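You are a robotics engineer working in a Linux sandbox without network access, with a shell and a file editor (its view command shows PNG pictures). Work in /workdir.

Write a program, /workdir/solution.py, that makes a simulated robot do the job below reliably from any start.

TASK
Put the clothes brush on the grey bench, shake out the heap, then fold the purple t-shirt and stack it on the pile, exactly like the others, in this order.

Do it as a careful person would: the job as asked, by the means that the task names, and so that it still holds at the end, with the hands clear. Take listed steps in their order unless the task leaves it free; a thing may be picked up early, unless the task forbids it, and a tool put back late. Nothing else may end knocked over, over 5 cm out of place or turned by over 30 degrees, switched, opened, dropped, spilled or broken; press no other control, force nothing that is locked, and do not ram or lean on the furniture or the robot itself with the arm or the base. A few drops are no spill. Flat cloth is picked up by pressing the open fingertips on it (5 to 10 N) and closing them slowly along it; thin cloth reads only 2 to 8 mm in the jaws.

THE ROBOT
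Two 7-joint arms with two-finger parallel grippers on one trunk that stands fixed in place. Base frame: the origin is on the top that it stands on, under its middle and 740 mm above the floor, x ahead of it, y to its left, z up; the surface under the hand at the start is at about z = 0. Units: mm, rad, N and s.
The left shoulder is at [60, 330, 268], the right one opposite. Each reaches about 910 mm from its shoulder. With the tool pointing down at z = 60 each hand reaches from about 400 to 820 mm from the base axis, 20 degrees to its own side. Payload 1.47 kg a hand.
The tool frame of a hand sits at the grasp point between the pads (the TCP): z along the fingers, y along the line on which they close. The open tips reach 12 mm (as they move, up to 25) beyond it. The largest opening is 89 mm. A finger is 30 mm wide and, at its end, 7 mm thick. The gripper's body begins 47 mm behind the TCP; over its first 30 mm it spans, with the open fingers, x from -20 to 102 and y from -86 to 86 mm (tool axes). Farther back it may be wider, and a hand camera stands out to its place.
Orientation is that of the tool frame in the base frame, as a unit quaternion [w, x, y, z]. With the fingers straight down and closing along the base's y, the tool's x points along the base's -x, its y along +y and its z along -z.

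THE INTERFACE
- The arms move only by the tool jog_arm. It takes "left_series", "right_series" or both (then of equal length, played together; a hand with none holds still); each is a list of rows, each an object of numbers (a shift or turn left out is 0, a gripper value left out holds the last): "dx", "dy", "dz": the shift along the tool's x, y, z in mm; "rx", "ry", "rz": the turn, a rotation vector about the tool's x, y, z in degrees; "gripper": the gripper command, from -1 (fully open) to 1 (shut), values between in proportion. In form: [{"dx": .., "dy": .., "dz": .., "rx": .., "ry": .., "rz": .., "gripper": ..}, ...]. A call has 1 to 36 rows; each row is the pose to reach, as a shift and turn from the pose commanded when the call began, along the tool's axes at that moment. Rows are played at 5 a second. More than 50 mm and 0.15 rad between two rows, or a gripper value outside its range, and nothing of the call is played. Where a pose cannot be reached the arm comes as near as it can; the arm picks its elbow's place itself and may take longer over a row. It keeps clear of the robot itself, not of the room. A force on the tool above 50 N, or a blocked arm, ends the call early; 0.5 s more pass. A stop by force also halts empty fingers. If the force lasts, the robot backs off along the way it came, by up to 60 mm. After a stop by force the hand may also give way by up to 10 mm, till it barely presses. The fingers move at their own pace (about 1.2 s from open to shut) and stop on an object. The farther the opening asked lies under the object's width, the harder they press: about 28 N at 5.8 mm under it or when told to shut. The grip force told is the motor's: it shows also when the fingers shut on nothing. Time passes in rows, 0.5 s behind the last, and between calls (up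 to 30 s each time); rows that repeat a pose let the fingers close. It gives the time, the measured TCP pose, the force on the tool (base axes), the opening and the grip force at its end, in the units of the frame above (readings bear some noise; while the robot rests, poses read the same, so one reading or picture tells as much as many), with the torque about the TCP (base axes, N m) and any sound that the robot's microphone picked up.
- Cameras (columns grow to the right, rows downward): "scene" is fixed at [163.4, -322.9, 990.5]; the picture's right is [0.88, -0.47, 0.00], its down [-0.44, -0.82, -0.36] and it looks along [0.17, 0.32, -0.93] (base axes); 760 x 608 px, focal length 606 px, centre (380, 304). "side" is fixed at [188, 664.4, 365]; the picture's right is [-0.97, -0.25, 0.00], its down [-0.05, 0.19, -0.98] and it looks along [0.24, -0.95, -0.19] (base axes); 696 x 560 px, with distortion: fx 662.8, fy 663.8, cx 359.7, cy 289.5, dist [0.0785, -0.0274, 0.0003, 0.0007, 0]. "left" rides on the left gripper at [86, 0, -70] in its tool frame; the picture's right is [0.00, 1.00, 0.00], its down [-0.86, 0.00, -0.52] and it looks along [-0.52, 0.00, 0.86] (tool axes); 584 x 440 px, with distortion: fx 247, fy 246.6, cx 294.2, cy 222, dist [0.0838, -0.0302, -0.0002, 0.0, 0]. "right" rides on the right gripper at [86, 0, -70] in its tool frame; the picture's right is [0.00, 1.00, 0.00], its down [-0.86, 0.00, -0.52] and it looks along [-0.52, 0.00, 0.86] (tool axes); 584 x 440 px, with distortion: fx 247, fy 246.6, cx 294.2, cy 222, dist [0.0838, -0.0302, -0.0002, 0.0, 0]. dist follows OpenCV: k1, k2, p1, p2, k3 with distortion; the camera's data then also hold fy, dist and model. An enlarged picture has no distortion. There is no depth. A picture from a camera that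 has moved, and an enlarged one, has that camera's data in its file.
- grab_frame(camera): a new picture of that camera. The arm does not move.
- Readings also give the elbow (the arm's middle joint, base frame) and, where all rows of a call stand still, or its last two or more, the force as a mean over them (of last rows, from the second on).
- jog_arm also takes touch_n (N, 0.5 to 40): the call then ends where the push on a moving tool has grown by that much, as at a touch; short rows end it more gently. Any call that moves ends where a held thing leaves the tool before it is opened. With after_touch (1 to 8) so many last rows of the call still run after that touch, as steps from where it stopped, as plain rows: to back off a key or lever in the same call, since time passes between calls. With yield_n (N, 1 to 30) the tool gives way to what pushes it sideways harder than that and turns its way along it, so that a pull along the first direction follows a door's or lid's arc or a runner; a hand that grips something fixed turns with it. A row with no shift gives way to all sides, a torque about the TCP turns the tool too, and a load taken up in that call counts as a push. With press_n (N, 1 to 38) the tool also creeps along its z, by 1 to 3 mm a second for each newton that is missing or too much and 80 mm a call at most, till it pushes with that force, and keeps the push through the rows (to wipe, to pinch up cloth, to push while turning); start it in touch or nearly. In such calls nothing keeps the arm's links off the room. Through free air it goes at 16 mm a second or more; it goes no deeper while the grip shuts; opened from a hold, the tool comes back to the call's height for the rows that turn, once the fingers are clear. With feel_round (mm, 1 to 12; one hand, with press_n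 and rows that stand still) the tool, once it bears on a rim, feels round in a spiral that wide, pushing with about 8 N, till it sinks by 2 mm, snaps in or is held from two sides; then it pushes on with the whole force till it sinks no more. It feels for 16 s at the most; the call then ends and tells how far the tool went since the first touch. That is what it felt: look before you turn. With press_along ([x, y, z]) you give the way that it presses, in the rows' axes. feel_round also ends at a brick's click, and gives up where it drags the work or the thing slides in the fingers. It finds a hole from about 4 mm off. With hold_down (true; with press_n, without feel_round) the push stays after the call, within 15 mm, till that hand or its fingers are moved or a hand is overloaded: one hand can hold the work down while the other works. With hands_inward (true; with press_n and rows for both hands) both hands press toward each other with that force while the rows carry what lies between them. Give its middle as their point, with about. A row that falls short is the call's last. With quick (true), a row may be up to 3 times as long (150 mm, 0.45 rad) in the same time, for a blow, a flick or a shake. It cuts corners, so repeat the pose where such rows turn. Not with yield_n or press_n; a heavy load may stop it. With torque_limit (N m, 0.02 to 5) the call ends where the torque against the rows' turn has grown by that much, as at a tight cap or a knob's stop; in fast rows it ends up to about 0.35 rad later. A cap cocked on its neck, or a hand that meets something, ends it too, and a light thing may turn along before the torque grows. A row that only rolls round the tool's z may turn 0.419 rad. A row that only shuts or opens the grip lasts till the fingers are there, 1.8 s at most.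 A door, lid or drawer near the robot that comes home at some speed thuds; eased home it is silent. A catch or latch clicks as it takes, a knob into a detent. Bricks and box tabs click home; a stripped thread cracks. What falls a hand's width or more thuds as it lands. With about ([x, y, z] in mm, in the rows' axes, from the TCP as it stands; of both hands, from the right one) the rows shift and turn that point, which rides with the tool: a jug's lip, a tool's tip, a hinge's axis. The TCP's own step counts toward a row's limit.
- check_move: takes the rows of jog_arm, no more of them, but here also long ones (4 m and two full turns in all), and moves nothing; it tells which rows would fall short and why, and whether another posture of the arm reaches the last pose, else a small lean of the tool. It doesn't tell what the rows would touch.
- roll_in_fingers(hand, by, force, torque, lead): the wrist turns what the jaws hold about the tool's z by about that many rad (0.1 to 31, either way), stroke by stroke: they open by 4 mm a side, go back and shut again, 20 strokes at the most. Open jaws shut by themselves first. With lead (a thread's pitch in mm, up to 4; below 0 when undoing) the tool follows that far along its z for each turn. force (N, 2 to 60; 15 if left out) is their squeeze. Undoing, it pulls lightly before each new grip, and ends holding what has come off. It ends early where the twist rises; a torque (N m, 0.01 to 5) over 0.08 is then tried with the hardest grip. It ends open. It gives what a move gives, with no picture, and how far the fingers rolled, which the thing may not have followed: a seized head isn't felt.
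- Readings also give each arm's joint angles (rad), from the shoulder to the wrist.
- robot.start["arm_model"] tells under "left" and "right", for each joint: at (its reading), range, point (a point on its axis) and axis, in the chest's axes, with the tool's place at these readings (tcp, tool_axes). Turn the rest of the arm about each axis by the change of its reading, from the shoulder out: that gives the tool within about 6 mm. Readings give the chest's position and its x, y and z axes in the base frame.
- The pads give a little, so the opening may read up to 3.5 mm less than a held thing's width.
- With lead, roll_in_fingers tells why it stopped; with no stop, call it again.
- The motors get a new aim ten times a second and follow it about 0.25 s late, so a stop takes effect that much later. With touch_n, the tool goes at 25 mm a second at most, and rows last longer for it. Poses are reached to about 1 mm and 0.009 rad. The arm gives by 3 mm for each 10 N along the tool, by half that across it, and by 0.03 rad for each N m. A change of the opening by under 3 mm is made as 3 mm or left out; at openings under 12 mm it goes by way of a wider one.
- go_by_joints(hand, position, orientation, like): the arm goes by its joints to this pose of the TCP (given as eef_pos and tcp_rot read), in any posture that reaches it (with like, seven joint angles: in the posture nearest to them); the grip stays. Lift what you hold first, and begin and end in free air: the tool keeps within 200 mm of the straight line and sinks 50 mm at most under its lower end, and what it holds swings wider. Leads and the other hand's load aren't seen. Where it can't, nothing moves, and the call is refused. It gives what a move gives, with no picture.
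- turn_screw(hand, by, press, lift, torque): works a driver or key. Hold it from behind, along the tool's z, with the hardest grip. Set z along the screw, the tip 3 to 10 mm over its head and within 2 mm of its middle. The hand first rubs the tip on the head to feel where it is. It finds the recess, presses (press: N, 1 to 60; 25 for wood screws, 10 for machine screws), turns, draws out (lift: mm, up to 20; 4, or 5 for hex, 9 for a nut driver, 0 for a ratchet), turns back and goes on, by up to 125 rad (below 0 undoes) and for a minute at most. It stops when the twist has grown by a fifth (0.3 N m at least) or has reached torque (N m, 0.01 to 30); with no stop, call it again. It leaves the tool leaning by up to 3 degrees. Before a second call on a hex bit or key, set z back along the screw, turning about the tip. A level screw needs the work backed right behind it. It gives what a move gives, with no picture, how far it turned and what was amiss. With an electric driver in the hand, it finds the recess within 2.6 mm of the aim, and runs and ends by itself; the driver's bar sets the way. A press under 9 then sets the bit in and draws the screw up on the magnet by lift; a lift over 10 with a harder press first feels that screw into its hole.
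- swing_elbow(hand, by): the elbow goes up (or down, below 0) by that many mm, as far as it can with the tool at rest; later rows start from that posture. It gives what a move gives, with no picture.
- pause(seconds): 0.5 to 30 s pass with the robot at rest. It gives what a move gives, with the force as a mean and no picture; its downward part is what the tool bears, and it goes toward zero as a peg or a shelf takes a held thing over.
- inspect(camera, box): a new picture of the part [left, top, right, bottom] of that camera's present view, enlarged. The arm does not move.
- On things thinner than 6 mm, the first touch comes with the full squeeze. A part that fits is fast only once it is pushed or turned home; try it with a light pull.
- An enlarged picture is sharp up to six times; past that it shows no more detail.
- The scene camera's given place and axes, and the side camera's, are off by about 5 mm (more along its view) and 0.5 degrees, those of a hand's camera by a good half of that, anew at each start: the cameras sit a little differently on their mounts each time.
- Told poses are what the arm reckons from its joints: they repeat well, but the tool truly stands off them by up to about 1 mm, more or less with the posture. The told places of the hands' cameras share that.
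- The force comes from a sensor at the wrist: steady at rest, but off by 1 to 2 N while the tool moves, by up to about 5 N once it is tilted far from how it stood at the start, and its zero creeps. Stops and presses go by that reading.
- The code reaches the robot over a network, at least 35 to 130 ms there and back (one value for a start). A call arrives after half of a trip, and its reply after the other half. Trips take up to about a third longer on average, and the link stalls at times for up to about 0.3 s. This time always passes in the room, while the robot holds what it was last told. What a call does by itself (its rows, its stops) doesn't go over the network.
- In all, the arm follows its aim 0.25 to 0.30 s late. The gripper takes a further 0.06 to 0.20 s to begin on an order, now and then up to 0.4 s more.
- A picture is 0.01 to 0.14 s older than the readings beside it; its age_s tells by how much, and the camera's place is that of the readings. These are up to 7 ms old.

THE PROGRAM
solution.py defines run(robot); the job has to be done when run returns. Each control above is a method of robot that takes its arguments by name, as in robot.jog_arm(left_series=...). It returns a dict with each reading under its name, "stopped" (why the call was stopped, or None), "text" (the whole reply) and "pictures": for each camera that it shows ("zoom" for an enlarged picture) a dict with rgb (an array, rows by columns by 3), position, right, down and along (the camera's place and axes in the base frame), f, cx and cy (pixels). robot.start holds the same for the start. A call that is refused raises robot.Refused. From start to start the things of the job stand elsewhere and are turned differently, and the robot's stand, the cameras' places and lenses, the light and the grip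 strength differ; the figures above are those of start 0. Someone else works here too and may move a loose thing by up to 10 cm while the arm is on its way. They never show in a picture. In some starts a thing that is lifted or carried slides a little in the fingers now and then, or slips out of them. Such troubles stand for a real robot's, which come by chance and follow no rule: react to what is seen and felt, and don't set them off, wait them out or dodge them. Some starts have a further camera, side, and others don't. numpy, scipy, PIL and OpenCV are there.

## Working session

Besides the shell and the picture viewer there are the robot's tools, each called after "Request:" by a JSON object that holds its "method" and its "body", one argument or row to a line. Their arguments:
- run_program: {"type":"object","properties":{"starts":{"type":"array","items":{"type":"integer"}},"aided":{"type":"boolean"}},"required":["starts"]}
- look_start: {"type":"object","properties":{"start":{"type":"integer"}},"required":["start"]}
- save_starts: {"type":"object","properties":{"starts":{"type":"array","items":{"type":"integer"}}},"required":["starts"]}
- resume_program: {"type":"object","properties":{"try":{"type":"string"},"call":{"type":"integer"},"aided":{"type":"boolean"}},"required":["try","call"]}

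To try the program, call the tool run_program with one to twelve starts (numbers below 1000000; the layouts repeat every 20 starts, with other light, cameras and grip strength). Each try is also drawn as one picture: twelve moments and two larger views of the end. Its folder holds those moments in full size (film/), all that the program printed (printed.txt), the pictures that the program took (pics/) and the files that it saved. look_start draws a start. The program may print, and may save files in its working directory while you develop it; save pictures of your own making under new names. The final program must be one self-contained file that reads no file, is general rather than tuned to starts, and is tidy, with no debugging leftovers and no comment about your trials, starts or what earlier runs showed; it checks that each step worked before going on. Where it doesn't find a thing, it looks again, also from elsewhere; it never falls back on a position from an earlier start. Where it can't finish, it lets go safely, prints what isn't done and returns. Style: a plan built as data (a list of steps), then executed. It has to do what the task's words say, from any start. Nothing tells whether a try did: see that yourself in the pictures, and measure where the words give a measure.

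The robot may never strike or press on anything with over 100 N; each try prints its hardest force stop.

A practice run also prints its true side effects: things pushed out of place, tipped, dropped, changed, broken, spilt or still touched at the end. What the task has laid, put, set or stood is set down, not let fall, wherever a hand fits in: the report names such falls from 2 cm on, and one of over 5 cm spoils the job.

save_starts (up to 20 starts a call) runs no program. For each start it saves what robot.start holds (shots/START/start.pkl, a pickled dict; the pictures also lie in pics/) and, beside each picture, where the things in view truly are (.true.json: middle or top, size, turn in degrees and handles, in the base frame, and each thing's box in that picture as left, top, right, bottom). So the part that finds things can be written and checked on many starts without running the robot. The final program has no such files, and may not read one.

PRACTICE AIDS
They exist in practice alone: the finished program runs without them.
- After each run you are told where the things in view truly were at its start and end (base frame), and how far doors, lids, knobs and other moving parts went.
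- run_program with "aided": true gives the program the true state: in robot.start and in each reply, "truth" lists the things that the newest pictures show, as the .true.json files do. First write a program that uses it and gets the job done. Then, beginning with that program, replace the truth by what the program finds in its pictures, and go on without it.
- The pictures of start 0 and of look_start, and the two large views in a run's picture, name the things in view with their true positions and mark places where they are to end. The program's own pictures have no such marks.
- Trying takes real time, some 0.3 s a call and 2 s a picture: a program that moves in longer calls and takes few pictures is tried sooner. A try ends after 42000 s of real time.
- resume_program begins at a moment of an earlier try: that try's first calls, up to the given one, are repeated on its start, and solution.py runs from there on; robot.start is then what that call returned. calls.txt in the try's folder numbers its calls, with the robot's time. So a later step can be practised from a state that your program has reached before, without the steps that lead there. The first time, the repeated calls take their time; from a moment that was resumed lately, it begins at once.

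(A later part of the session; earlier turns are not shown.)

```bash
cd /workdir && sed -n 330,640p dev/p4.py; cat dev/dbg.py
```

```text
                                 {"place": end, "z": low, "heading": outward("left", end), "speed": 55}]})
        return start, end

    def pinch_tail(self, start, end):
        """Take the end of the trailed shirt with the right hand, if it hung at full length."""
        view = View(self.look({"right": start + 0.3 * (end - start)}, z=280, heading=0), 6.0)
        if area(opened(view.mask("shirt", self.room), 20)) < 15000:
            return False
        tip, inward, _ = Shirt(view, self.room).tip(direction(bearing(start - end)))
        place = tip + 26 * direction(inward)
        strain, heading = self.easiest("right", place, inward)
        if length(place - end) < 0.6 * length(start - end) or strain == math.inf:
            return False
        self.pinch({"right": (place, heading)}, top=8)
        return True

    def shake_out(self):
        """The lowest point of a hanging shirt is a corner, so end with a corner in each hand."""
        corner, self.corner = self.corner, None
        if corner:
            self.pinch({self.work_with("left"): corner})
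        by_corner = bool(corner) or self.pinch_edge(range(-180, 180, 15))
        for _ in range(4):
            start, end = self.shake_and_trail(*((840, 300) if by_corner else (740, 160)))
            if by_corner and self.pinch_tail(start, end):
                self.stretch(540)
                return self.lay_away(470)
            self.arms.move({"left": [{"place": end + [110, 20], "z": 40}, {"opening": 60}, {}, {"z": 200}]}, speed=70)
            self.pinch_edge(bearing(start - end) + np.array([-15, 0, 15]))
            by_corner = True
        raise Trouble("the shirt does not hang loose")

    def stretch(self, width, shakes=2):
        """Lift the shirt, draw the hands apart till it pulls, and shake it."""
        self.arms.carry([{"z": 100}, {"place": [HANG_X + 40, self.hem_y + 320], "z": 580, "angle": 90, "width": width}, {}], speed=80)
        if not self.arms.carry([{"width": 820}], speed=5, touch_n=3):
            raise Trouble("the shirt does not come taut")
        width = self.arms.bar()[5] - 6
        up, down = {"z": 580}, {"z": 490}
        self.arms.carry([{"width": width - 10}, *[down, down, up, up] * shakes, {"width": width}], speed=FAST)

    def lay_away(self, depth):
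        """Lay the stretched shirt down so that the hands end at the wall."""
        y, width = sum(self.lane) / 2, self.arms.bar()[5]
        start, end = np.array([HANG_X, y]), np.array([self.room.back - 68, y])
        slope_from = np.clip(depth - 15, end[0] - start[0], 520)
        self.lay(start, end, slope_from, 14, min(width, self.lane[1] - self.lane[0] - 50))
        self.note_hold(end, width, -1, slope_from - (end[0] - start[0]))

    def lay_toward(self):
        """Lay the stretched shirt down so that the hands end near the robot; what hung on the far side ends on top."""
        y, width = self.hem_y + 312, self.arms.bar()[5]
        start, end = np.array([self.room.back - 75, y]), np.array([self.nearest_x([y + width / 2, y - width / 2]), y])
        self.arms.carry([{"place": [min(start[0], 420), y], "z": 530}, {"place": start + [27, 0], "z": 515}, {}])
        self.lay(start, end, length(end - start) - 10, 14)
        self.note_hold(end - [PLEAT, 0], width, 1)

    # ------------------------------------------------------------ spreading

    def see_fit(self):
        self.fit = Fit.best(self.see_shirt(), self.hold)
        self.face_up |= self.fit.face_up()

    def best_pair(self):
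        """Of the landmarks in sight, the two that bring the shirt nearest to lying spread with its hem to the right."""
        ranks = {("shoulder", True): 0, ("sleeve", False): 2, ("shoulder", False): 2.5, ("sleeve", True): 3}
        spots, options = self.fit.spots() if self.fit.score > 150 else {}, []
        pinches = {key: self.easiest("right" if key[0] == "hem" else "left", *spots[key][:2]) for key in spots}
        upper = [key for key in spots if key[0] != "hem" and pinches[key][0] < math.inf]
        for left, right in itertools.product(upper, spots.keys() & {("hem", 1), ("hem", -1)}):
            span = spots[left][0] - spots[right][0]
            if length(span) > 230 and span[1] > -40 and pinches[right][0] < math.inf:
                ends = np.array([np.multiply(LANDMARKS[name][0], [1, side]) for name, side in (left, right)])
                cost = ranks[left[0], left[1] == right[1]] + 2.5 * (length(ends - self.fit.held).max() < 110)
                cost += sum(spots[key][2] + pinches[key][0] / 80 for key in (left, right))
                options.append((cost, ends, {hand: (spots[key][0], pinches[key][1]) for key, hand in zip((left, right), HANDS)}))
        if options:
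            return min(options, key=lambda option: option[0])[1:]
        if upper:
            key = min(upper, key=lambda key: (key[0] == "sleeve") + spots[key][2] + pinches[key][0] / 80)
            self.corner = spots[key][0], pinches[key][1]
        raise Trouble("no corners of the shirt can be made out that would bring its hem to the right")

    def spread(self):
        """Take better and better pairs of corners, till the shirt lies flat along the bench."""
        for _ in range(5):
            self.see_fit()
            if self.fit.fold_ends() is not None:
                return
            ends, spots = self.best_pair()
            self.pinch(spots)
            self.stretch(length(ends[1] - ends[0]) - 80)
            if ends[0, 1] * ends[1, 1] > 0:
                self.lay_toward()
            else:
                self.lay_away(np.abs((PATTERN - ends[0]) @ direction(bearing(ends[1] - ends[0]) + 90)).max())
        raise Trouble("the shirt does not come to lie flat")

    # ------------------------------------------------------------ folding

    def pinch_line(self, ends):
        """Pinch a line along the bench: its shoulder end with the left hand, its hem end with the right."""
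        axis = bearing(ends[1] - ends[0])
        self.pinch({hand: (end, self.easiest(hand, end, axis, 45)[1]) for hand, end in zip(HANDS, ends)})

    def fold_first_side(self):
        """Lifted by its far fold line and laid toward the robot, the shirt turns over, with that side folded onto it."""
        for _ in range(4):
            ends, turns_over = self.fit.fold_ends(), self.hold.trail[0] > 0
            if ends is None:
                raise Trouble("the shirt does not lie spread")
            face_up = self.face_up != turns_over
            self.pinch_line(ends)
            self.stretch(length(ends[1] - ends[0]) - 10, shakes=0)
            self.lay_toward()
            self.face_up = face_up
            self.see_fit()
            if turns_over and not self.face_up and self.second_fold() is not None:
                return
        raise Trouble("the first side does not fold")

    def second_fold(self):
        """Where to pinch the sleeve and the hem, and where to bring them; None unless the first fold is straight and in its place."""
        ends, shirt = self.fit.fold_ends(), self.fit.shirt
        if ends is None:
            return None
        fold = shirt.edge[(shirt.normals[:, 0] < -0.8) & (shirt.edge[:, 1] < ends[0, 1]) & (shirt.edge[:, 1] > ends[1, 1])]
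        if len(fold) < 40:
            return None
        line = np.polyfit(fold[:, 1], fold[:, 0], 1)
        halves = ends[:, 0] - FOLD_ENDS[:, 1] - np.polyval(line, ends[:, 1])
        if np.abs(np.polyval(line, fold[:, 1]) - fold[:, 0]).max() > 20 or (np.abs(halves - PACKET[1] / 2) > [28, 40]).any():
            return None
        spots = {hand: self.side_grip(hand, anchor, points) for hand, anchor, points in zip(HANDS, FOLD_ENDS, (SLEEVE_GRIPS, HEM_GRIPS))}
        if not all(spots.values()):
            return None
        grips, across = np.array([place for place, _ in spots.values()]), direction(-math.degrees(math.atan(line[0])))
        beyond = (grips[:, 0] - np.polyval(line, grips[:, 1])) * across[0] - np.clip(2 * halves[0], PACKET[1] - 12, PACKET[1])
        return spots, beyond, across

    def side_grip(self, hand, anchor, points):
        """The place and heading of an early one of some points on the pattern's far side that lies well on the cloth."""
        side, options = [1, self.fit.free_side()], [(math.inf, 0, None)]
        for rank, place in enumerate(self.fit.locate(anchor * side, spread=170).place(points * side), 1):
            strain, heading = self.easiest(hand, place, 90)
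            if value_at(self.fit.shirt.depth, place) > 18:
                options.append((strain + 10 * rank, rank, (place, heading)))
        return min(options)[2]

    def fold_second_side(self):
        spots, beyond, across = self.second_fold()
        self.pinch(spots)
        paths = {}
        for (hand, (grip, _)), radius in zip(spots.items(), beyond):
            way = 2 * radius - PLEAT - 8
            paths[hand] = [{"place": grip - share * way * across, "z": 16 + rise * (0.6 * radius - 5)}
                           for share, rise in ((0.03, 0.2), (0.25, 0.8), (0.55, 1.0), (0.85, 0.6), (1.0, 0.05))]
            paths[hand] += [{}, {"opening": 36}, {}, {"z": 130}]
        self.arms.move(paths, speed=35)
        self.seen = self.see_shirt(z=8)
        self.strip = self.seen.folded(90)
        self.check_shape(self.seen, self.strip, (660, PACKET[1]), (45, 24), 18)

    def check_shape(self, shirt, box, size, tolerance, stray):
        if (np.abs(np.subtract(box.size, size)) > tolerance).any():
            raise Trouble(f"the folded shirt measures {box.size[0]:.0f} by {box.size[1]:.0f} mm")
        if np.abs(box.local(shirt.edge)[:, 1]).max() > box.size[1] / 2 + stray:
            raise Trouble("a part of the shirt sticks out")

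    def end_spots(self, box, end, bite):
        """Where the inner fingers go at the two corners of an end; the left hand takes the far one."""
        edge = box.local(self.seen.edge) * [end, 1]
        sides = edge[np.abs(edge[:, 0] - box.size[0] / 2 + 78) < 34, 1]
        spots = {}
        for hand, across in zip(HANDS, (sides.min() + SCOOP["inset"], sides.max() - SCOOP["inset"])):
            along = edge[np.abs(edge[:, 1] - across) < 10, 0].max()
            spots[hand] = box.at(end * (along - bite), across)
        return spots

    def see_collar(self, angle):
        """The middle of the strip at its collar's points, seen by the hands that hold up its hem; or None."""
        view, hands = View([self.picture(hand) for hand in HANDS], 6.0), self.arms.bar()[:2]
        local = turned(MAP[opened(view.mask("shirt", self.room), 15)] - hands, -angle)
        local = local[(local[:, 0] > 60) & (np.abs(local[:, 1]) < 220)]
        if len(local) < 1500:
            return None
        tip = np.percentile(local[:, 0], 99.7)
        sides = np.percentile(local[np.abs(local[:, 0] - tip + 70) < 20, 1], [2, 98])
        beyond = hands + turned([[tip + 12, sides.mean() + across] for across in (-70, 70)], angle)
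        return hands + turned([tip, sides.mean()], angle) if value_at(view.seen, beyond).any() else None

    def fold_hem_over(self):
        """The strip is drawn along till both hands will reach its collar; then its hem goes over in a low arc."""
        self.find_pile(self.pile.middle)
        strip, z = self.strip, SCOOP["arc"]
        self.scoop(strip, -1, SCOOP["hem_bite"], SCOOP["hem_thick"])
        start, collar = self.arms.bar()[:2], strip.at(strip.size[0] / 2)
        pull = max(collar[1] - COLLAR_Y, 50)
        turn = np.array([max(start[0], 325 + 0.1 * pull), start[1] + 50 - pull])
        angle = bearing(collar - turn)
        collar, along = collar - pull * direction(angle), direction(angle)
        self.arms.carry([{"z": 40, "speed": SLOW}, {"place": (3 * start + turn) / 4, "z": 85, "slant": 0},
                         {"place": turn, "z": z, "angle": angle - 90}])
        for before in (260, 200, 150):
            self.arms.carry([{"place": collar - before * along}, {}])
            if (seen := self.see_collar(angle)) is not None:
                break
        else:
            raise Trouble("the collar is not in sight")
        end = seen - (SCOOP["short"] + SCOOP["hem_bite"]) * along
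        self.arms.carry([{"place": end - 90 * along, "z": z - 25, "slant": -10}, {"place": end - 30 * along, "z": 70},
                         *self.smoothing_release(end, 30, angle)])
        self.packet = Box(seen - PACKET[0] / 2 * along, PACKET, angle)
        self.see_packet("left", self.packet.at(70))

    def see_packet(self, hand, above):
        heights = 12 + PILE_HEIGHT * np.clip(1.2 - self.pile.distance(MAP) / 80, 0, 1)
        self.seen = Shirt(View(self.look({self.work_with(hand): above}, z=370), heights), self.room)
        self.packet = self.seen.folded(self.packet.angle)
        self.check_shape(self.seen, self.packet, PACKET, (30, 24), 15)

    def stack(self):
        """Hung by its open end and laid down away from the robot, the packet turns face up."""
        packet, pile = self.packet, self.pile
        self.scoop(packet, 1, SCOOP["bite"], SCOOP["thick"])
        bar = self.arms.bar()
        hang = packet.local(bar[:2])[0] + packet.size[0] / 2
        ahead, z = direction(pile.angle), PILE_HEIGHT + hang
        end = pile.at(hang - packet.size[0] / 2)
        start = end - (hang - 14 + SCOOP["early"]) * ahead
        self.arms.carry([{"z": 45, "speed": SLOW}, {"place": bar[:2] - 0.8 * hang * direction(packet.angle), "z": z + 45, "slant": 0},
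                         {"place": [max(start[0], 300), start[1]], "angle": bar[4] + pile.angle + 180 - packet.angle, "slant": 25},
                         {"place": start, "z": z + 25, "speed": 35}, {}, {}])
        self.arms.carry([{"z": z - 22, "speed": SLOW}, {"place": end - 35 * ahead, "z": PILE_HEIGHT + 48, "slant": SCOOP["end_slant"]},
                         *self.smoothing_release(end, PILE_HEIGHT + 26, pile.angle)])
        self.packet = pile
        self.see_packet("right", pile.middle)
        if np.abs(pile.local(self.packet.corners()) - pile.local(pile.corners())).max() > 22:
            raise Trouble("the shirt does not lie square on the pile")
        if area(self.seen.print) < 450:
            raise Trouble("the shirt does not lie face up")

    # ------------------------------------------------------------ ending

    def let_go(self):
        """Put down whatever is held, and open the hands above it."""
        hands = [hand for hand in HANDS if self.arms.opening[hand] < 25]
        self.arms.holding.clear()
        if not hands:
            return
        stages = [([{"z": min(130, *(self.arms.pose(hand)[2] for hand in hands))}], {"speed": STEADY}),
                  ([{"z": 20}], {"speed": 5, "touch_n": 4}), ([{"opening": 60}, {}, {"z": 220}], {"speed": STEADY})]
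        for path, options in stages:
            with contextlib.suppress(Trouble, self.robot.Refused):
                self.arms.move(dict.fromkeys(hands, path), **options)

    def clear_hands(self):
        self.rest(*HANDS)


@dataclass
class Step:
    name: str
    action: callable
    tries: int = 3
    back_to: str = None         # where to go on after a failure; by default this step is repeated


PLAN = [
    Step("look over the bench", Job.survey),
    Step("put the brush on the bench", Job.put_brush_on_bench, tries=5),
    Step("make room", Job.park_tray, tries=4),
    Step("shake out the heap", Job.shake_out, tries=5),
    Step("spread the shirt", Job.spread, tries=6, back_to="shake out the heap"),
    Step("fold the first side", Job.fold_first_side, tries=4, back_to="spread the shirt"),
    Step("fold the second side", Job.fold_second_side, back_to="shake out the heap"),
    Step("fold the hem over", Job.fold_hem_over, back_to="shake out the heap"),
    Step("stack the shirt on the pile", Job.stack, back_to="shake out the heap"),
    Step("put the tray back", Job.return_tray),
    Step("clear the hands", Job.clear_hands),
]


def run(robot):
    job = Job(robot)
    names = [step.name for step in PLAN]
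    failures = dict.fromkeys(names, 0)
    index = 0
    while index < len(PLAN):
        step = PLAN[index]
        try:
            step.action(job)
            print(f"done: {step.name}")
            index += 1
        except (Trouble, robot.Refused) as trouble:
            print(f"could not {step.name}: {trouble}")
            failures[step.name] += 1
            if job.room:
                job.let_go()
            if failures[step.name] >= step.tries:
                print("not done: " + ", ".join(names[index:]))
                return
            index = names.index(step.back_to or step.name)


import time as _time, functools as _ft, traceback as _tb, builtins as _bi
DBG = dict(mock=None, limit=None, job=None, n=0, hours=2.6)
_run = run
class _Limit(BaseException): pass
def _fmt(v):
    if isinstance(v, np.ndarray): return str(v.round(1).tolist())
    if isinstance(v, (float, np.floating)): return f'{v:.1f}'
    if isinstance(v, dict): return '{' + ', '.join(f'{k}: {_fmt(x)}' for k, x in v.items()) + '}'
    if isinstance(v, (list, tuple)): return '(' + ', '.join(map(_fmt, v)) + ')'
    if isinstance(v, Box): return f'Box{_fmt((v.middle, v.size, v.angle))}'
    if isinstance(v, (str, int, bool, type(None), np.integer, np.bool_)): return str(v)
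    return type(v).__name__
PLAN[8].tries = 1
def log(*a): _bi.print(f"{DBG['job'].arms.now['clock']:6.1f}", *map(_fmt, a), file=DBG['log'], flush=True)
def _after(cls, name, fn):
    old = getattr(cls, name)
    @_ft.wraps(old)
    def new(self, *a, **k):
        r = old(self, *a, **k)
        try: fn(self, r, *a, **k)
        except Exception: log('dbg error', _tb.format_exc())
        return r
    setattr(cls, name, new)
def _image(shirt):
    v = shirt.view
    im = np.clip(np.exp(np.dstack([v.light + v.tint[..., 1], v.light, v.light + v.tint[..., 0]])) * 190 * v.seen[..., None], 0, 255).astype('u1')
    for c in to_cells(shirt.edge): im[c[1], c[0]] = (0, 255, 255)
    return im
def _save(im, tag):
    r = DBG['job'].room; a, b = to_cells([r.near + 60, r.left - 1120]), to_cells([r.back + 20, r.left + 40]); a = np.maximum(a, 0)
    im = np.ascontiguousarray(im[a[1]:b[1], a[0]:b[0]][::-1, ::-1]); DBG['n'] += 1
    cv2.putText(im, f"{DBG['n']} {DBG['job'].arms.now['clock']:.0f}s {tag}", (3, 14), 0, .45, (0, 255, 0)); cv2.imwrite(f"d{DBG['n']:02d}.png", im)
def _shirt(self, r, *a, **k):
    DBG['shirt'] = self; _save(_image(self), f'area {area(self.mask) / 1000:.0f} hid {self.hidden:.0f}')
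def _fit(self, r, *a, **k):
    f = self.fit; im = _image(f.shirt)
    for part, c in ((f.main, (0, 255, 0)), (f.flap, (255, 200, 0))):
        for p in to_cells(part.place(SEAM)[f.flat(part) > 0]): im[p[1], p[0]] = c
    cv2.polylines(im, [to_cells(f.hold.ends)], False, (0, 0, 255))
    for p in to_cells(f.shirt.printed()): im[p[1], p[0]] = (255, 255, 255)
    spots = f.spots()
    for s in spots.values(): cv2.circle(im, to_cells(s[0]).tolist(), 4, (0, 128, 255))
    DBG['n'] -= 1; _save(im, f'fit {f.score:.0f} up {f.face_up()} hid {f.shirt.hidden:.0f}')
    log('FIT', DBG['n'], f.score, 'held', f.held, 'up', f.face_up(), 'ends', f.fold_ends(), list(spots))
    if m := DBG['mock']:
        log('   true held', DBG.get('held'))
def _send(self, r, rows, options):
    n = self.now; DBG['calls'] = DBG.get('calls', 0) + 1
    log('  jog', len(rows), options, n['stopped'] or '', *[f"| {h[0]} {self.pose(h)[:5].round().astype(int).tolist()} gap {self.gap(h)} g{n[h + '_grip_force']} F{n[h + '_force']} q3 {n[h + '_joint angles'][2]:.1f}" for h in rows[0]])
    if 'short' in n['text'] or ('press_n' not in options and not n['stopped'] and any(length(self.tcp(h)[0] - rows[-1][h][0]) > 5 for h in rows[-1])):
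        log('   TEXT', [self.tcp(h)[0] - rows[-1][h][0] for h in rows[-1]], {k: v for k, v in n.items() if not k.startswith(('left_', 'right_', 'chest', 'pict', 'text', 'truth'))}, n['text'][:520].replace('\n', ' / '), *[n[h + '_joint angles'].__repr__() for h in HANDS])
    if (m := DBG['mock']) and all(m.att.values()): DBG['held'] = np.array([m.c.U[m.att[h][0]].mean(0)[::-1] for h in HANDS])
    if DBG['limit'](): raise _Limit
_after(Shirt, '__init__', _shirt); _after(Job, 'see_fit', _fit); _after(Arms, 'send', _send)
def _trace(name):
    old = getattr(Job, name)
    @_ft.wraps(old)
    def new(self, *a, **k):
        log('>', name, a, k or '')
        r = old(self, *a, **k)
        if r is not None: log('<', name, r)
        return r
    setattr(Job, name, new)
for _n in 'find grasp free_place pinch scoop lay shake_and_trail stretch lay_toward lay_away best_pair second_fold check_shape note_hold carry_tray see_collar end_spots'.split():
    if hasattr(Job, _n): _trace(_n)
def _step(step):
    old = step.action
    def new(job):
        DBG['job'] = job; DBG['step'] = step.name; log('=====', step.name, f"real {(_time.time() - DBG['t0']) / 60:.0f} min")
        if DBG['mock']: DBG['mock'].tag = step.name
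        if step.name == DBG.get('until'): raise _Limit
        try: return old(job)
        except Exception as e: log('!!!!!', step.name, repr(e)); raise
    step.action = new
for _s in PLAN: _step(_s)
def _shot(job, tag):
    if DBG['mock']: return
    DBG['s'] = DBG.get('s', 0) + 1; ims = []
    for cam in ('scene', 'side'):
        if cam in job.robot.start['pictures']: ims.append(cv2.resize(job.robot.grab_frame(camera=cam)['pictures'][cam]['rgb'][..., ::-1], (700, 560)))
    im = np.hstack(ims); cv2.putText(im, f"s{DBG['s']} {job.arms.now['clock']:.0f}s {tag}", (3, 550), 0, .9, (0, 255, 0), 2); cv2.imwrite(f"s{DBG['s']:02d}.jpg", im); log('SHOT', DBG['s'], tag)
for _n in ('shake_and_trail', 'stretch', 'see_shirt', 'see_packet', 'scoop', 'see_collar'): _after(Job, _n, lambda self, r, *a, _n=_n, **k: _shot(self, _n))
_after(Arms, 'unwind', lambda self, r, hand, pose: log('UNWIND', hand, self.now[hand + '_joint angles']))
_carry = Arms.carry
def _carry2(self, path, **k):
    job = DBG['job']
    if DBG.get('step', '').startswith(('stack', 'fold the hem')) and path[0].get('z') in (40, 45):
        bar = self.bar(); _carry(self, [path[0], {'place': bar[:2] + 0.15 * (path[1]['place'] - bar[:2]), 'z': 95}], **k); _shot(job, 'lifted')
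        if not DBG['mock']: [job.robot.grab_frame(camera=h) for h in HANDS]
        r = _carry(self, path[1:], **k)
        if DBG['step'].startswith('stack'): _shot(job, 'hang')
        return r
    return _carry(self, path, **k)
Arms.carry = _carry2
_check = Job.check_shape
def _check2(self, shirt, box, size, tolerance, stray):
    try: _check(self, shirt, box, size, tolerance, stray)
    except Trouble as t:
        log('LENIENT', str(t)); _check(self, shirt, box, size, (90, 90) if size[0] < 500 else (70, 45), 90 if size[0] < 500 else 60)
Job.check_shape = _check2
_VAR = {}
def run(robot):
    import os, re
    SCOOP.update(_VAR.get(int(re.findall(r'\d+', os.getcwd())[-1]) % 20, {}))
    DBG.update(log=open('log.txt', 'w'), n=0, t0=_time.time())
    if not DBG['mock']: DBG['limit'] = lambda: _time.time() - DBG['t0'] > DBG['hours'] * 3600 or DBG['job'].arms.now['clock'] > DBG.get('clock', 1e9)
    try: _run(robot)
    except _Limit: print('limit')
```

```bash
cd /workdir && cat sim/mock.py; cat dev/kin.py dev/ikfit.py; cat sim/par.sh; cat dev/e7.py
```

```text
import sys,os,time,pickle,traceback
os.environ['OMP_NUM_THREADS']='1'; os.environ['OPENBLAS_NUM_THREADS']='1'
sys.path.insert(0,'/workdir/sim'); exec(open('/workdir/dev/load.py').read()); cv2.setNumThreads(1)
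from cloth import Cloth,K,f4
def heap(seed,c):
    fn=f'/workdir/sim/heap{seed}_{c}.npy'
    if not os.path.exists(fn):
        r=np.random.RandomState(seed); q=Cloth(c=c); q.X[:,1]-=300
        def go(ids,d,T):
            q.W[:]=1; q.W[ids]=0; q.V[ids,:3]=np.array(d)/T
            for _ in range(int(T*50)): q.advance(20)
        for k in range(2):
            ids=[r.randint(q.n)]; go(ids,[0,0,750],1.2); go(ids,[0,0,0],.4)
            for _ in range(4): go(ids,[*r.randn(2)*60,-170],.4)
            go([],[0,0,0],.6)
        np.save(fn,q.X)
    X=np.load(fn); X[:,:2]-=(X[:,:2].max(0)+X[:,:2].min(0))/2; return X
def col(t,l): return 150*np.exp(np.array([t[0]+.02,0,t[1]-.08])+l)
class Thing:
    def __init__(s,name,box,z,h): s.name,s.box,s.z,s.h=name,box,z,h
class Mock:
    class Refused(Exception): pass
    def __init__(s,no,seed=0,c=20,layers=99,fine=0):
        s.fine=fine; s.cc=c
        s.rnd=np.random.RandomState(seed*100+no); T=geo.truth(no); S=geo.start(no); s.layers=layers
        cx,cy=[t for n,t in T.items() if 'bench' in n][0]['top'][:2]; s.room=Room(cx-390,cx+400,cy-690,cy+690)
        g=lambda k:[t for n,t in T.items() if k in n]
        p=g('pink')[0]; b=g('brush')[0]; t=g('tray')
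        bx=lambda t,size,ref:Box(np.array(t['centre'][:2]),size,wrap(t.get('turn',t.get('turn_deg',0))+ref,0,180))
        s.pile=Thing('pile',Box(np.array(p['centre'][:2]),(372,286),wrap(p['yaw']+90,0,180)),0,44)
        s.brush=Thing('brush',Box(np.array(b['centre'][:2]),(126,42),b['yaw']),44,30)
        s.tray=Thing('tray',Box(np.array(t[0]['centre'][:2]) if t else np.array([cx+20,cy+520.]),(310,230),wrap(t[0]['yaw'],0,180) if t else 5),0,50); s.tray0=s.tray.box.middle.copy()
        s.c=Cloth(c=c); X=heap((no+seed*7)%20,23); X[:,:2]=turned(X[:,:2],s.rnd.uniform(0,360))
        lo,hi=s.pile.box.corners()[:,1].max(),s.tray.box.corners()[:,1].min()
        X[:,:2]+=[cx,(lo+hi)/2]; X[:,2]+=40; s.c.X[:]=X; s.c.wall,s.c.left=s.room.back,s.room.left
        s.p={h:np.array(S[h+'_eef_pos'],float) for h in HANDS}; s.R={h:Rotation.from_quat(np.roll(S[h+'_tcp_rot'],-1)) for h in HANDS}
        s.g=dict.fromkeys(HANDS,89.); s.aimg=dict(s.g); s.att={h:None for h in HANDS}; s.rigid={h:None for h in HANDS}; s.stop={h:0. for h in HANDS}
        s.scooping=False; s.final=dict(s.g); s.t=0; s.awake=0; s.still=0; s.film=[]; s.film3=[]; s.F={h:np.zeros(3) for h in HANDS}; s.warned={}; s.moved=False; s.npic=0; s.tag=''
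        s.err={h:(s.rnd.randn(3)*1.6,Rotation.from_rotvec(s.rnd.randn(3)*.003)) for h in HANDS}
        s.obstacles(); s.idle(1); s.awake=0; s.still=99; s.start=s.read()
    def obstacles(s):
        o=[]
        for t in (s.pile,s.tray):
            if t.z<50: o+=[[*t.box.middle,0,math.sin(math.radians(t.box.angle))],[t.box.size[0]/2-10,t.box.size[1]/2-10,t.z+t.h,10]]
        for h in HANDS: o+=[[*SHOULDER[h][:2],0,0],[0,0,330,65]]
        o+=[[0,0,0,0],[0,0,900,35]]
        s.c.OB=np.array(o,'f4')
    def tip(s,h): return s.p[h]+s.R[h].apply([0,0,TIP])
    def read(s,stopped=None):
        d=dict(clock=s.t,stopped=stopped,text='',pictures={})
        for h in HANDS:
            w=s.p[h]-s.R[h].apply([76,0,247])-SHOULDER[h]; l=length(w); up=np.array([0,0,1.])-w*w[2]/l/l
            d.update({h+'_eef_pos':s.p[h].tolist(),h+'_tcp_rot':np.roll(s.R[h].as_quat(),1).tolist(),h+'_finger_gap':round(s.g[h],1),h+'_force':s.F[h].round(1).tolist(),h+'_grip_force':28.*(s.g[h]>s.aimg[h]+.5),
                      h+'_joint angles':[0]*7,h+'_elbow':SHOULDER[h]+w*.45+up/length(up)*math.sqrt(max(330**2-l*l/4,0))})
        return d
    def warn(s,k,v):
        if v<s.warned.get(k,(0,))[0]: s.warned[k]=(round(float(v)),round(s.t),s.tag)
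    def check(s):
        B={}
        for h in HANDS:
            w=s.p[h]-s.R[h].apply([0,0,247]); out=direction(outward(h,s.tip(h))); f=s.R[h].apply([0,0,1]); w=w-76*np.array([*(out*-f[2]),f[:2]@out])
            s.warn('reach '+h,649-length(w-SHOULDER[h]))
            b=B[h]=s.tip(h)+s.R[h].apply(HULL[:,:3]); r=HULL[:,3]
            s.warn('wall '+h,min((s.room.back-b[:,0]-r).min(),(b[:,1]-s.room.right-r).min()))
            s.warn('shelf '+h,(np.maximum(s.room.back-300-b[:,0],700-b[:,2])-r).min())
            s.warn('floor '+h,(b[1:,2]-r[1:]).min())
            for o in HANDS: s.warn('base '+h,(np.hypot(length(b[:,:2]-SHOULDER[o][:2]),np.maximum(b[:,2]-330,0))-r-65).min())
            s.warn('pole '+h,(length(b[:,:2])-r-35).min())
            s.warn('roll '+h,170-abs(wrap(bearing(s.R[h].apply([1,0,0])) -bearing(out))) if f[2]<-.8 else 0)
            for t in (s.tray,s.pile):
                if s.rigid[h] is not t and 'tray' not in s.tag and 'room' not in s.tag and 'stack' not in s.tag: s.warn(t.name+' '+h,(np.hypot(np.maximum(t.box.distance(b[:,:2]),0),np.maximum(b[:,2]-t.z-t.h,0))-r*[.2,1,1,1,1,1]).min())
        T=s.tray.box
        for o in HANDS: s.warn('tray-base',T.distance(SHOULDER[o][:2])-65)
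        s.warn('tray-wall',min(s.room.back-T.corners()[:,0].max(),T.corners()[:,1].min()-s.room.right)); s.warn('tray-pole',T.distance(np.zeros(2))-45)
        s.warn('hands',(length(B['left'][:,None]-B['right'][None])-HULL[:,3]-HULL[:,3:]).min()-15)
    def cloth(s,dt=.02):
        c=s.c; c.W[:]=1; held=False
        for h in HANDS:
            if s.att[h]:
                ids,loc,side,g0=s.att[h]; q=loc.copy(); k=min(1,s.g[h]/g0); q[:,1]=side*(s.g[h]/2-1)+(loc[:,1]-side*g0/2)*k; 
                c.W[ids]=0; c.V[ids,:3]=(s.tip(h)+s.R[h].apply(q)-c.X[ids,:3])/dt; held|=np.abs(c.V[ids]).max()>1
        if held: s.still=0
        if c.X[:,2].max()<-100: s.still=99
        if s.still<15:
            c.advance(20); s.awake+=dt; s.moved=True; s.still=s.still+1 if np.percentile(np.abs(c.V[:,:3]).max(1),99)<12 else 0
            for h in HANDS: s.F[h]=.7*s.F[h]+.3*(c.F[s.att[h][0],:3].sum(0) if s.att[h] else 0)
            m=c.X[:,2]>-5
            s.warn('cloth on tray',(np.maximum(s.tray.box.distance(c.X[:,:2]),c.X[:,2]-s.tray.z-s.tray.h)-3).min())
        s.t+=dt
    def idle(s,T):
        for _ in range(int(T*50)): s.fingers(); s.cloth()
    def top(s,h,xy=None):
        t=s.tip(h); z=44. if s.pile.box.distance(t[:2])<0 else 0.; q=s.R[h].inv().apply(s.c.X[:,:3]-t)
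        m=(np.abs(q[:,0])<22)&(np.abs(np.abs(q[:,1])-s.g[h]/2)<12)
        return z,m,q
    def fingers(s):
        for h in HANDS:
            g,a=s.g[h],s.aimg[h]
            if a<g and s.final[h]<5 and not s.att[h] and not s.rigid[h] and g>20:
                t=s.tip(h); s.stop[h]=0
                if s.brush.box.distance(t[:2])<-8 and t[2]<s.brush.z+25: s.rigid[h]=s.brush; s.stop[h]=39
                elif abs(s.tray.box.distance(t[:2]))<18 and t[2]<s.tray.z+40: s.rigid[h]=s.tray; s.stop[h]=2.8
                else:
                    z,m,q=s.top(h); deep=25 if s.scooping else 9; m&=q[:,2]<deep
                    if m.any():
                        ids=np.nonzero(m)[0]; side=np.sign(q[ids,1])
                        if len(set(side))==1:
                            far=np.nonzero((np.abs(q[:,0])<22)&(q[:,1]*-side[0]>0)&(np.abs(q[:,1])<g/2)&(q[:,2]<deep))[0]; q[far,1]=-side[0]*g/2; ids=np.r_[ids,far]; side=np.sign(q[ids,1])
                        s.att[h]=(ids,q[ids],side,g); s.stop[h]=min(2+len(ids)*.35,12)
                if s.rigid[h]: r=s.rigid[h]; r.rel=(s.R[h].inv().apply([*(r.box.middle-t[:2]),r.z-t[2]]),r.box.angle-bearing(s.R[h].apply([0,1,0])))
            if a>g+.01 and g>s.stop[h]+3:
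                if s.att[h]: s.att[h]=None; s.still=0; s.F[h]*=0
                if s.rigid[h]: r=s.rigid[h]; r.z=44. if s.pile.box.distance(r.box.middle)<0 else 0.; r.box.angle=wrap(r.box.angle,0,180); s.rigid[h]=None; s.obstacles()
                s.stop[h]=0
            s.g[h]=max(g+np.clip(a-g,-1.5,1.5),min(s.stop[h],g))
            if r:=s.rigid[h]:
                q=s.tip(h)+s.R[h].apply(r.rel[0]); r.box.middle=q[:2]; r.z=q[2]; r.box.angle=r.rel[1]+bearing(s.R[h].apply([0,1,0]))
                if r is s.tray: s.obstacles()
    def jog_arm(s,left_series=None,right_series=None,quick=False,touch_n=None,press_n=None):
        ser={h:x for h,x in zip(HANDS,(left_series,right_series)) if x}; n={len(x) for x in ser.values()}
        if len(n)>1 or not 1<=min(n)<=36 or (quick and press_n): raise s.Refused('rows')
        n=min(n); P={};Q={};G={}; dur=np.full(n,.2)
        for h,x in ser.items():
            a=np.array([[0]*6+[1-2*s.aimg[h]/89]]+[[r[k] for k in('dx','dy','dz','rx','ry','rz','gripper')] for r in x]); r=Rotation.from_rotvec(a[:,3:6],degrees=True)
            d=length(np.diff(a[:,:3],axis=0)); w=(r[:-1].inv()*r[1:]).magnitude()
            if d.max()>50*(1+2*quick) or w.max()>.15*(1+2*quick) or np.abs(a[:,6]).max()>1: raise s.Refused(f'row too long {d.max():.0f} {w.max():.2f}')
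            P[h]=s.p[h]+s.R[h].apply(a[:,:3]); Q[h]=s.R[h]*r; G[h]=(1-a[:,6])*44.5; s.final[h]=G[h][-1]; s.scooping=not press_n
            if touch_n: dur=np.maximum(dur,d/25)
            dur=np.maximum(dur,np.where((d<.5)&(np.abs(np.diff(G[h]))>12),np.abs(np.diff(G[h]))/74+.2,0))
            if press_n:
                z,m,q=s.top(h); t=s.tip(h); z+=min(1+m.sum()*.5,max(s.c.X[m,2].max()-z,0)*.6+1) if m.any() else 0
                z=t[2]-3 if n==2 else z; s.warn('press start '+h,22-(t[2]-z)); P[h][1:,2]-=min(t[2]-z,22); dur[0]=1.5
        T=np.r_[0,np.cumsum(dur)]; sl={h:Slerp(T,Q[h]) for h in ser}; F0={h:s.F[h].copy() for h in HANDS}; why=None; end=T[-1]; t=0; u=np.zeros(2); cut=1e9
        while t<end+.5:
            t+=.02; 
            for h in ser:
                ta=min(max(t-.13,0),end,cut); k=.14 if t<end+.4 else .6
                s.p[h]=s.p[h]+k*(np.array([np.interp(ta,T,x) for x in P[h].T])-s.p[h]); s.R[h]=s.R[h]*Rotation.from_rotvec(k*(s.R[h].inv()*sl[h](ta)).as_rotvec())
                s.aimg[h]=G[h][min(np.searchsorted(T,max(t-.1,1e-3)),n)]
                r=s.rigid[h]; hit=r and r.z<(44 if s.pile.box.distance(r.box.middle)<0 else 0)-.5
                hit=hit or (touch_n and s.tip(h)[2]<(44 if s.pile.box.distance(s.tip(h)[:2])<0 else 0))
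                if touch_n and all(s.att.values()):
                    a,b=(s.att[k][0] for k in HANDS); hit=hit or (length(s.c.X[a,None,:3]-s.c.X[None,b,:3])-length(s.c.U[a,None]-s.c.U[None,b])).max()>4
                if touch_n and not why and (hit or length(s.F[h]-F0[h])>touch_n): why='touch'; end=min(t,end); cut=ta
                if length(s.F[h])>15: s.warn('pull '+h,-length(s.F[h]))
            s.fingers(); s.cloth()
            if round(t*50)%10==0: s.check()
            if s.fine and round(t*50)%s.fine==0: s.snap()
        s.idle(.14); s.snap(); return s.read(why)
    def go_by_joints(s,hand,position,orientation,like):
        s.p[hand]=np.array(position); s.R[hand]=Rotation.from_quat(np.roll(orientation,-1)); s.t+=3; return s.read()
    def pause(s,seconds): s.idle(seconds); return s.read()
    def grab_frame(s,camera):
        s.idle(.3); s.npic+=1; h=camera; R=s.R[h]; ax=np.array([[0,1,0],[-.857,0,-.515],[-.515,0,.857]]); told=R.apply(ax); pos=s.p[h]+R.apply([86,0,-70])
        A=(R*s.err[h][1]).apply(ax); E=pos+R.apply(s.err[h][0]); w,hh,f=584,440,247.
        u,v=np.meshgrid(np.arange(w,dtype='f4'),np.arange(hh,dtype='f4')); d=np.dstack([(u-294)/f,(v-222)/f,np.ones_like(u)])@A.astype('f4')
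        k=np.where(d[...,2]<-.01,-E[2]/np.minimum(d[...,2],-.01),1e4); x,y=E[0]+k*d[...,0],E[1]+k*d[...,1]; r=s.room
        im=np.empty((hh,w,3),'f4'); im[:]=col((0,0),0); im[(x<r.near)|(y>r.left)]=col((.1,-.2),-.6); im[(x>r.back-3)]=col((0,0),-1); im[(x>r.back+6)|((y<r.right)&(x>r.near))]=col((.03,-.05),.25)
        Z=np.where((x>r.near)&(y<r.left),k+2,1e4).astype('f4'); O=np.zeros((hh,w,4),'f4')
        def S(X): q=(X-E)@A.T; return f4(np.c_[294+f*q[:,0]/q[:,2],222+f*q[:,1]/q[:,2],q[:,2]])
        for t,name,sz in ((s.pile,'pile',(340,276)),(s.tray,'tray',None),(s.brush,'brush',None)):
            b=Box(t.box.at(-8),sz,t.box.angle) if sz else t.box; gx,gy=np.meshgrid(np.linspace(-.5,.5,7),np.linspace(-.5,.5,7))
            X=np.c_[b.middle+turned(np.c_[gx.ravel()*b.size[0],gy.ravel()*b.size[1]],b.angle),np.full(49,t.z+t.h)]; i=np.array([a*7+c for a in range(6) for c in range(6)])
            Z0=Z.copy(); K['raster'](72,np.r_[np.c_[i,i+1,i+7],np.c_[i+1,i+8,i+7]].astype('i4').copy(),S(X),f4(X),w,hh,Z,O); im[Z<Z0]=col(COLOURS[name],-.3)
        c=s.c; Z0=Z.copy(); K['raster'](len(c.T),c.T,S(c.X[:,:3]),f4(np.c_[c.U,np.abs(c.N[:,2])]),w,hh,Z,O); m=Z<Z0; o=O[m]
        pr=(o[:,3]>0)&((((np.abs(o[:,0])-52)/42)**2+((o[:,1]-208)/30)**2<1)|((np.abs(o[:,0])<95)&(np.abs(o[:,1]-186)<4)))
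        im[m]=np.where(pr[:,None],col((.09,.33),-1.3),col(COLOURS['shirt'],-.7))*(.7+.3*o[:,2:3])
        im=np.clip(cv2.GaussianBlur(im,(0,0),.6)+s.rnd.randn(hh,w,3)*2,0,255).astype('u1')
        d=s.read(); d['pictures']={h:dict(rgb=im,position=pos,right=told[0],down=told[1],along=told[2],f=f,cx=294,cy=222)}; return d
    def draw(s,res=5.):
        r=s.room; y0=s.pile.box.middle[1]-200; c=s.c; X=c.X.copy(); N=c.N.copy()
        c.X[:,0],c.X[:,1]=-X[:,1],X[:,0]; bx=(-r.left-60,-r.left+1240,r.near-10,r.back+20); a=c.view((0,1,2),bx,res)
        px=lambda p:np.int32(np.c_[(-p[:,1]-bx[0])/res,(bx[3]-p[:,0])/res])
        for t in (s.pile,s.tray,s.brush): cv2.polylines(a,[px(t.box.corners())],True,(0,90,0))
        cv2.polylines(a,[px(np.array([[r.near,r.left],[r.back,r.left],[r.back,r.right]]))],False,(0,0,0))
        for h in HANDS:
            cv2.circle(a,px(SHOULDER[h][None])[0].tolist(),int(65/res),(90,90,90))
            if s.tip(h)[2]<250 or s.att[h]: cv2.circle(a,px(s.tip(h)[None])[0].tolist(),3,(0,0,0) if h=='left' else (0,200,255),-1)
        if X[:,2].max()>200 and res>4:
            m=-X[:,1].mean(); b=c.view((0,2,1),(m-400,m+400,-20,900),7.); a[-b.shape[0]:,-b.shape[1]:]=b
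        c.X[:]=X; cv2.putText(a,f'{s.t:.0f} {s.tag[:14]} z{s.tip("left")[2]:.0f},{s.tip("right")[2]:.0f}',(2,10),0,.35,(0,0,0)); return a
    def draw3(s):
        c=s.c; X=c.X.copy(); m=(X.max(0)+X.min(0))/2; c.X[:,0],c.X[:,1]=m[1]-X[:,1],X[:,0]-m[0]
        a=np.hstack([c.view((0,1,2),(-360,360,-270,270),3.),c.view((0,2,1),(-360,360,-10,530),3.),c.view((1,2,0),(-270,270,-10,530),3.)]); c.X[:]=X
        cv2.putText(a,f'{s.t:.1f} {s.tag[:14]} z{s.tip("left")[2]:.0f},{s.tip("right")[2]:.0f}',(2,10),0,.35,(0,0,0)); return a
    def snap(s):
        if s.moved and s.awake>0 and s.fine: s.film3.append(s.draw3())
        if s.moved and s.awake>0: s.film.append(s.draw()); s.moved=False
    def judge(s):
        q=s.pile.box.local(s.c.X[:,:2]); lo,hi=q.min(0),q.max(0); off=np.r_[lo+[186,143],hi-[186,143]]
        neck=np.argmin(length(s.c.U-[0,10])); near=length(q-q[neck])<14
        chest=np.argmin(length(s.c.U-[0,150])); K['normals'](s.c.n,len(s.c.T),s.c.X,s.c.T,s.c.N)
        ok=np.abs(off).max()<25 and np.abs(hi-lo-[372,286]).max()<25 and s.c.X[neck,2]>s.c.X[near,2].max()-3 and s.c.N[chest,2]<-.5 and q[neck,0]>100 and abs(q[neck,1])<30
        return f'{"OK  " if ok else "FAIL"} edges {off.round().astype(int).tolist()} neck {q[neck].round().tolist()} z {s.c.X[:,2].min():.0f}..{s.c.X[:,2].max():.0f} tray {length(s.tray.box.middle-s.tray0):.0f} awake {s.awake:.0f}s t {s.t:.0f} pics {s.npic}'
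def cheat(job,m,pair):
    r=m.rnd; side=r.choice([1,-1]); P={'side':[(623,211*side),(66,190*side)],'diag':[(623,211*side),(170,-332*side)],'sleeves':[(170,332),(170,-332)]}[pair]
    P=(np.array(P,float)+r.randn(2,2)*6)[::-1]; w=length(P[0]-P[1]); y=sum(job.lane)/2
    job.arms.move({h:[dict(place=[265,y+SIDE[h]*(w/2-8)],z=600,heading=r.choice([0,45*SIDE[h]]),opening=0)] for h in HANDS})
    c=m.c; U=c.U[:,::-1]; e=(P[0]-P[1])/w; a=(U-P.mean(0))@e; b=(U-P.mean(0))@turned(e,90); f=r.choice([1,-1])
    c.X[:,0]=265+f*12*np.tanh(b/12); c.X[:,1]=y+a*(w-16)/w; c.X[:,2]=600-np.maximum(np.abs(b)-6,0); c.V[:]=0
    for h,p in zip(HANDS,P):
        ids=np.nonzero(length(U-p)<20)[0]; m.att[h]=(ids,m.R[h].inv().apply(c.X[ids,:3]-m.tip(h))*[1,0,1],np.sign(r.randn(len(ids)))*0,60); m.g[h]=m.stop[h]=4; job.arms.holding.add(h)
    m.still=0; job.arms.now=m.pause(.5); job.stretch(w-60); job.lay_toward() if pair=='side' else job.lay_away(np.abs((PATTERN-P[0])@turned(e,90)).max())
def cheat_strip(job,m,w=272,off=0):
    from lab import fold
    fn=f'/tmp/cs_{m.cc}_{w}_{off}.npy'; c=m.c
    if not os.path.exists(fn):
        q=Cloth(c=m.cc); X=q.X; X[:,2]=40; fold(X,0,w/2-12+off,1,33); fold(X,0,-w/2+20+off,-1,25); X[:,2]=X[:,2].max()+2-X[:,2]; X[:,1]*=-1
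        for _ in range(110): q.advance(20)
        np.save(fn,X)
    X=np.load(fn); X[:,0]+=job.nearest_x([job.hem_y+600,job.hem_y+25])-PLEAT-X[:,0].min(); X[:,1]+=job.hem_y-X[:,1].min(); c.X[:]=X; c.V[:]=0; m.still=0; job.arms.now=m.pause(.3)
    job.seen=job.see_shirt(z=8); job.strip=job.seen.folded(90); log('STRIP',job.strip)
exec(compile(open('/workdir/dev/dbg.py').read(),'/workdir/dev/dbg.py','exec'))
if os.environ.get('EXTRA'): exec(compile(open(os.environ['EXTRA']).read(),os.environ['EXTRA'],'exec'))
if __name__=='__main__':
    import contextlib
    kw={a.split('=')[0]:eval(a.split('=')[1]) for a in sys.argv[1:] if '=' in a}; lim=kw.pop('lim',500); pair=kw.pop('pair',0); W=kw.pop('w',272); OFF=kw.pop('off',0); OUT=kw.pop('out',''); SCOOP.update({k:kw.pop(k) for k in list(kw) if k in SCOOP}); DBG['until']={0:None,1:'fold the first side',2:'fold the second side',3:'shake out the heap',4:'fold the hem over',5:'stack the shirt on the pile'}[kw.pop('until',0)]
    for no in [int(a) for a in sys.argv[1:] if '=' not in a]:
        d=f'/tmp/mk/{no}{OUT}'; os.system(f'rm -rf {d}; mkdir -p {d}'); os.chdir(d); t0=time.time(); m=Mock(no,**kw); DBG.update(mock=m,limit=lambda:m.awake>lim)
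        if pair==4:
            PLAN[3].action=lambda job:cheat_strip(job,m,W,OFF)
            for k in (4,5,6): PLAN[k].action=lambda job:None
            PLAN[7].tries=1
        elif pair:
            def once(job):
                DBG['job']=job; m.tag='cheat'; PLAN[3].action=real; cheat(job,m,['','side','diag','sleeves'][pair])
            real=PLAN[3].action; PLAN[3].action=once
        with contextlib.redirect_stdout(open('printed.txt','w')):
            try: run(m)
            except BaseException: print(traceback.format_exc())
        pickle.dump(m.film,open('film.pkl','wb')); pickle.dump(m.film3,open('film3.pkl','wb')); np.save('X.npy',m.c.X); cv2.imwrite('end.png',m.draw(2.))
        print(no,[l.split('Box')[1].split('), ')[0].split('(')[-1] for l in open('log.txt') if 'STRIP' in l or ('check_shape' in l and '(90, 90)' not in l and '(70, 45)' not in l)],m.judge(),f'{time.time()-t0:.0f}s',m.warned); print(''.join('    '+l for l in open('printed.txt') if not l.startswith('done')),end='',flush=True)
class Arm:
    def __init__(s, model, chest):
        s.at = np.array(model['at']); s.range = np.array(model['range'])
        s.pt = np.array(model['point']) + chest; s.ax = np.array([unit(a) for a in model['axis']])
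        s.tcp = np.array(model['tcp']) + chest
        s.R0 = Rot.from_matrix(np.array(model['tool_axes']).T).as_matrix()
    def fk(s, q):
        R, t = np.eye(3), np.zeros(3); P = np.empty((7, 3)); A = np.empty((7, 3))
        M = Rot.from_rotvec(s.ax * (np.asarray(q) - s.at)[:, None]).as_matrix()
        for i in range(7):
            P[i] = R @ s.pt[i] + t; A[i] = R @ s.ax[i]
            R = R @ M[i]; t = P[i] - R @ s.pt[i]
        return R @ s.tcp + t, R @ s.R0, P, A
    def ik(s, p, R, q, n=30):
        q = np.array(q, float)
        for _ in range(n):
            c, C, P, A = s.fk(q)
            e = np.r_[(p - c) / 300., Rot.from_matrix(R @ C.T).as_rotvec()]
            if np.abs(e).max() < 1e-3: break
            J = np.vstack([np.cross(A, c - P).T / 300., A.T])
            d = J.T @ np.linalg.solve(J @ J.T + 1e-3 * np.eye(6), e)
            q = np.clip(q + d * min(1, .3 / np.abs(d).max()), s.range[:, 0], s.range[:, 1])
        return q, np.abs(e).max()
exec(open('/workdir/dev/load.py').read())
Rot=Rotation; unit=lambda a:np.array(a)/np.linalg.norm(a)
exec(open('/workdir/dev/kin.py').read())
np.set_printoptions(precision=2,suppress=True,linewidth=200)
REC=pickle.load(open('/workdir/runs/012_start1/rec.pkl','rb')); S=geo.start(1); ARM={h:Arm(S['arm_model'][h],np.array([0,0,268.])) for h in HANDS}
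def off(h,q,e):
    p,R,P,A=ARM[h].fk(q); w=P[4]-SHOULDER[h]; n=unit(np.cross([0,0,1],w)); return (np.array(e)-SHOULDER[h])@n
if __name__=='__main__':
    for a,b in zip(REC,REC[1:]):
        if b['kind']!='jog' or b['t']>125: continue
        for h in b['rows'][0]:
            q=np.array(a['q'][h])
            for row in b['rows']: q,err=ARM[h].ik(row[h][0],Rot.from_quat(row[h][1]).as_matrix(),q)
            t=np.array(b['q'][h]); print(h[0],len(b['rows']),b['rows'][-1][h][0].round(),t,'model err',q-t,'elbow off %.0f'%off(h,t,b['e'][h]),'vs %.0f'%off(h,q,ARM[h].fk(q)[2][3]))
#!/bin/bash
# par.sh "opts" starts...
cd /workdir; o=$1; shift; echo "$@" | tr ' ' '\n' | xargs -P2 -I{} sh -c "python3 sim/mock.py {} $o > /tmp/mk_{}.out 2>&1"; for s in "$@"; do cat /tmp/mk_$s.out; done

import types
_gap = Arms.gap
def _outline(box):
    line = np.array([box.at(*p) for p in ([box.size[0]/2 - 30, box.size[1]/2], [box.size[0]/2, 72], [box.size[0]/2, -72], [box.size[0]/2 - 30, -box.size[1]/2], [-box.size[0]/2, -box.size[1]/2], [-box.size[0]/2, box.size[1]/2])])
    return types.SimpleNamespace(edge=along_outline(line)[0], print=np.zeros((500, 2)) + 1)
def discard(job):
    job.pinch_edge(range(-180, 180, 15))
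    job.arms.move({'left': [dict(place=[300, min(job.room.left, 500)], z=800, heading=0), dict(place=[60, max(min(job.room.left + 260, 960), 640)], z=700, heading=90), {}, dict(opening=89), {}, {}]})
    Arms.gap = lambda self, hand: max(_gap(self, hand), 3)
    job.rest(*HANDS)
    Job.see_shirt = lambda self, z=5, heaped=False: self.look({hand: np.array([self.room.back - 220, self.hem_y + 335]) + [0, SIDE[hand] * 190] for hand in HANDS}, heading=0) and _outline(self.strip)
    Job.check_shape = lambda *a: None
    x0 = job.nearest_x([job.hem_y + 600, job.hem_y + 25]); log('x0', x0, 'hem_y', job.hem_y)
    job.strip = Box(np.array([x0 - 20 + 138, job.hem_y + 333]), (665, 275), 90.0)
def first(job):
    job.see_shirt(); x = job.strip.middle[0] + 150
    job.pinch_line(np.array([[x, job.hem_y + 600], [x, job.hem_y + 25]]))
    job.arms.carry([{"z": 100}, {"place": [HANG_X + 40, job.hem_y + 320], "z": 580, "angle": 90, "width": 570}, {}], speed=80)
    job.lay_toward(); job.see_shirt()
def second(job):
    x = job.strip.middle[0]; spots = {h: job.side_spot(h, p) for h, p in zip(HANDS, (SLEEVE_GRIPS, HEM_GRIPS))}
    job.second_fold = lambda: (spots, np.array([s[0][0] for s in spots.values()]) - x - 138, np.array([1.0, 0]))
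    Shirt.folded = None
    try: job.fold_second_side()
    except AttributeError: pass
def _side_spot(job, hand, points):
    P = [np.array([job.strip.middle[0] + o, job.hem_y + 652 - d]) for d, o in points]
    return min((job.easiest(hand, p, 90)[0] + 10 * k, k, (p, job.easiest(hand, p, 90)[1])) for k, p in enumerate(P))[2]
Job.side_spot = _side_spot
def hem(job):
    job.seen = _outline(job.strip)
    def collar(angle):
        [job.picture(h) for h in HANDS]; return job.arms.bar()[:2] + 260 * direction(angle)
    job.see_collar = collar
    def packet(hand, above):
        job.look({job.work_with(hand): above}, z=370); job.seen = _outline(job.packet); job.seen.print = np.ones((500, 2))
    job.see_packet = packet
    job.fold_hem_over()
def stack(job):
    job.stack()
def extra(job):
    A = job.arms; job.rest(*HANDS); A.move({'left': [dict(place=[300, 330], z=60, heading=90, opening=10)]})
    A.move({'left': [dict(place=[200, 330], z=14, speed=SLOW), {}, dict(opening=40), {}, dict(z=100)]}, speed=STEADY)
    job.rest(*HANDS)
    poses = job.scoop_poses('left', np.array([420., 330.]), -90, 52, 14); path = [{name: pose[index] for name, index in Arms.POSE.items()} for pose in poses]
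    A.move({'left': [{**path[0], 'z': 130}, {'z': path[0]['z'] + 3, 'speed': 35}]}); A.move({'left': [{}, {}]}, speed=STEADY, press_n=6)
    off = A.pose('left')[2] - path[0]['z']; log('offset', off, 'pose', A.pose('left'))
    for k in range(1, len(path), 2):
        A.move({'left': [{**w, 'z': w['z'] + min(off, 1.5)} for w in path[k:k + 2]]}, speed=STEADY); log('   want', path[min(k + 1, len(path) - 1)], A.pose('left'))
    A.move({'left': [dict(z=200)]})
def _soft(f):
    def g(job):
        try: f(job)
        except (Trouble, job.robot.Refused) as t: log('!!!!! DRY', f.__name__, repr(t)); job.let_go(); job.rest(*HANDS)
    return g
_new = [Step(f.__name__, _soft(f)) for f in (discard, first, second, hem, stack, extra)]
for _s in _new: _step(_s)
PLAN[3:9] = _new
Arms.carry = _carry
_shot = lambda job, tag: None
```

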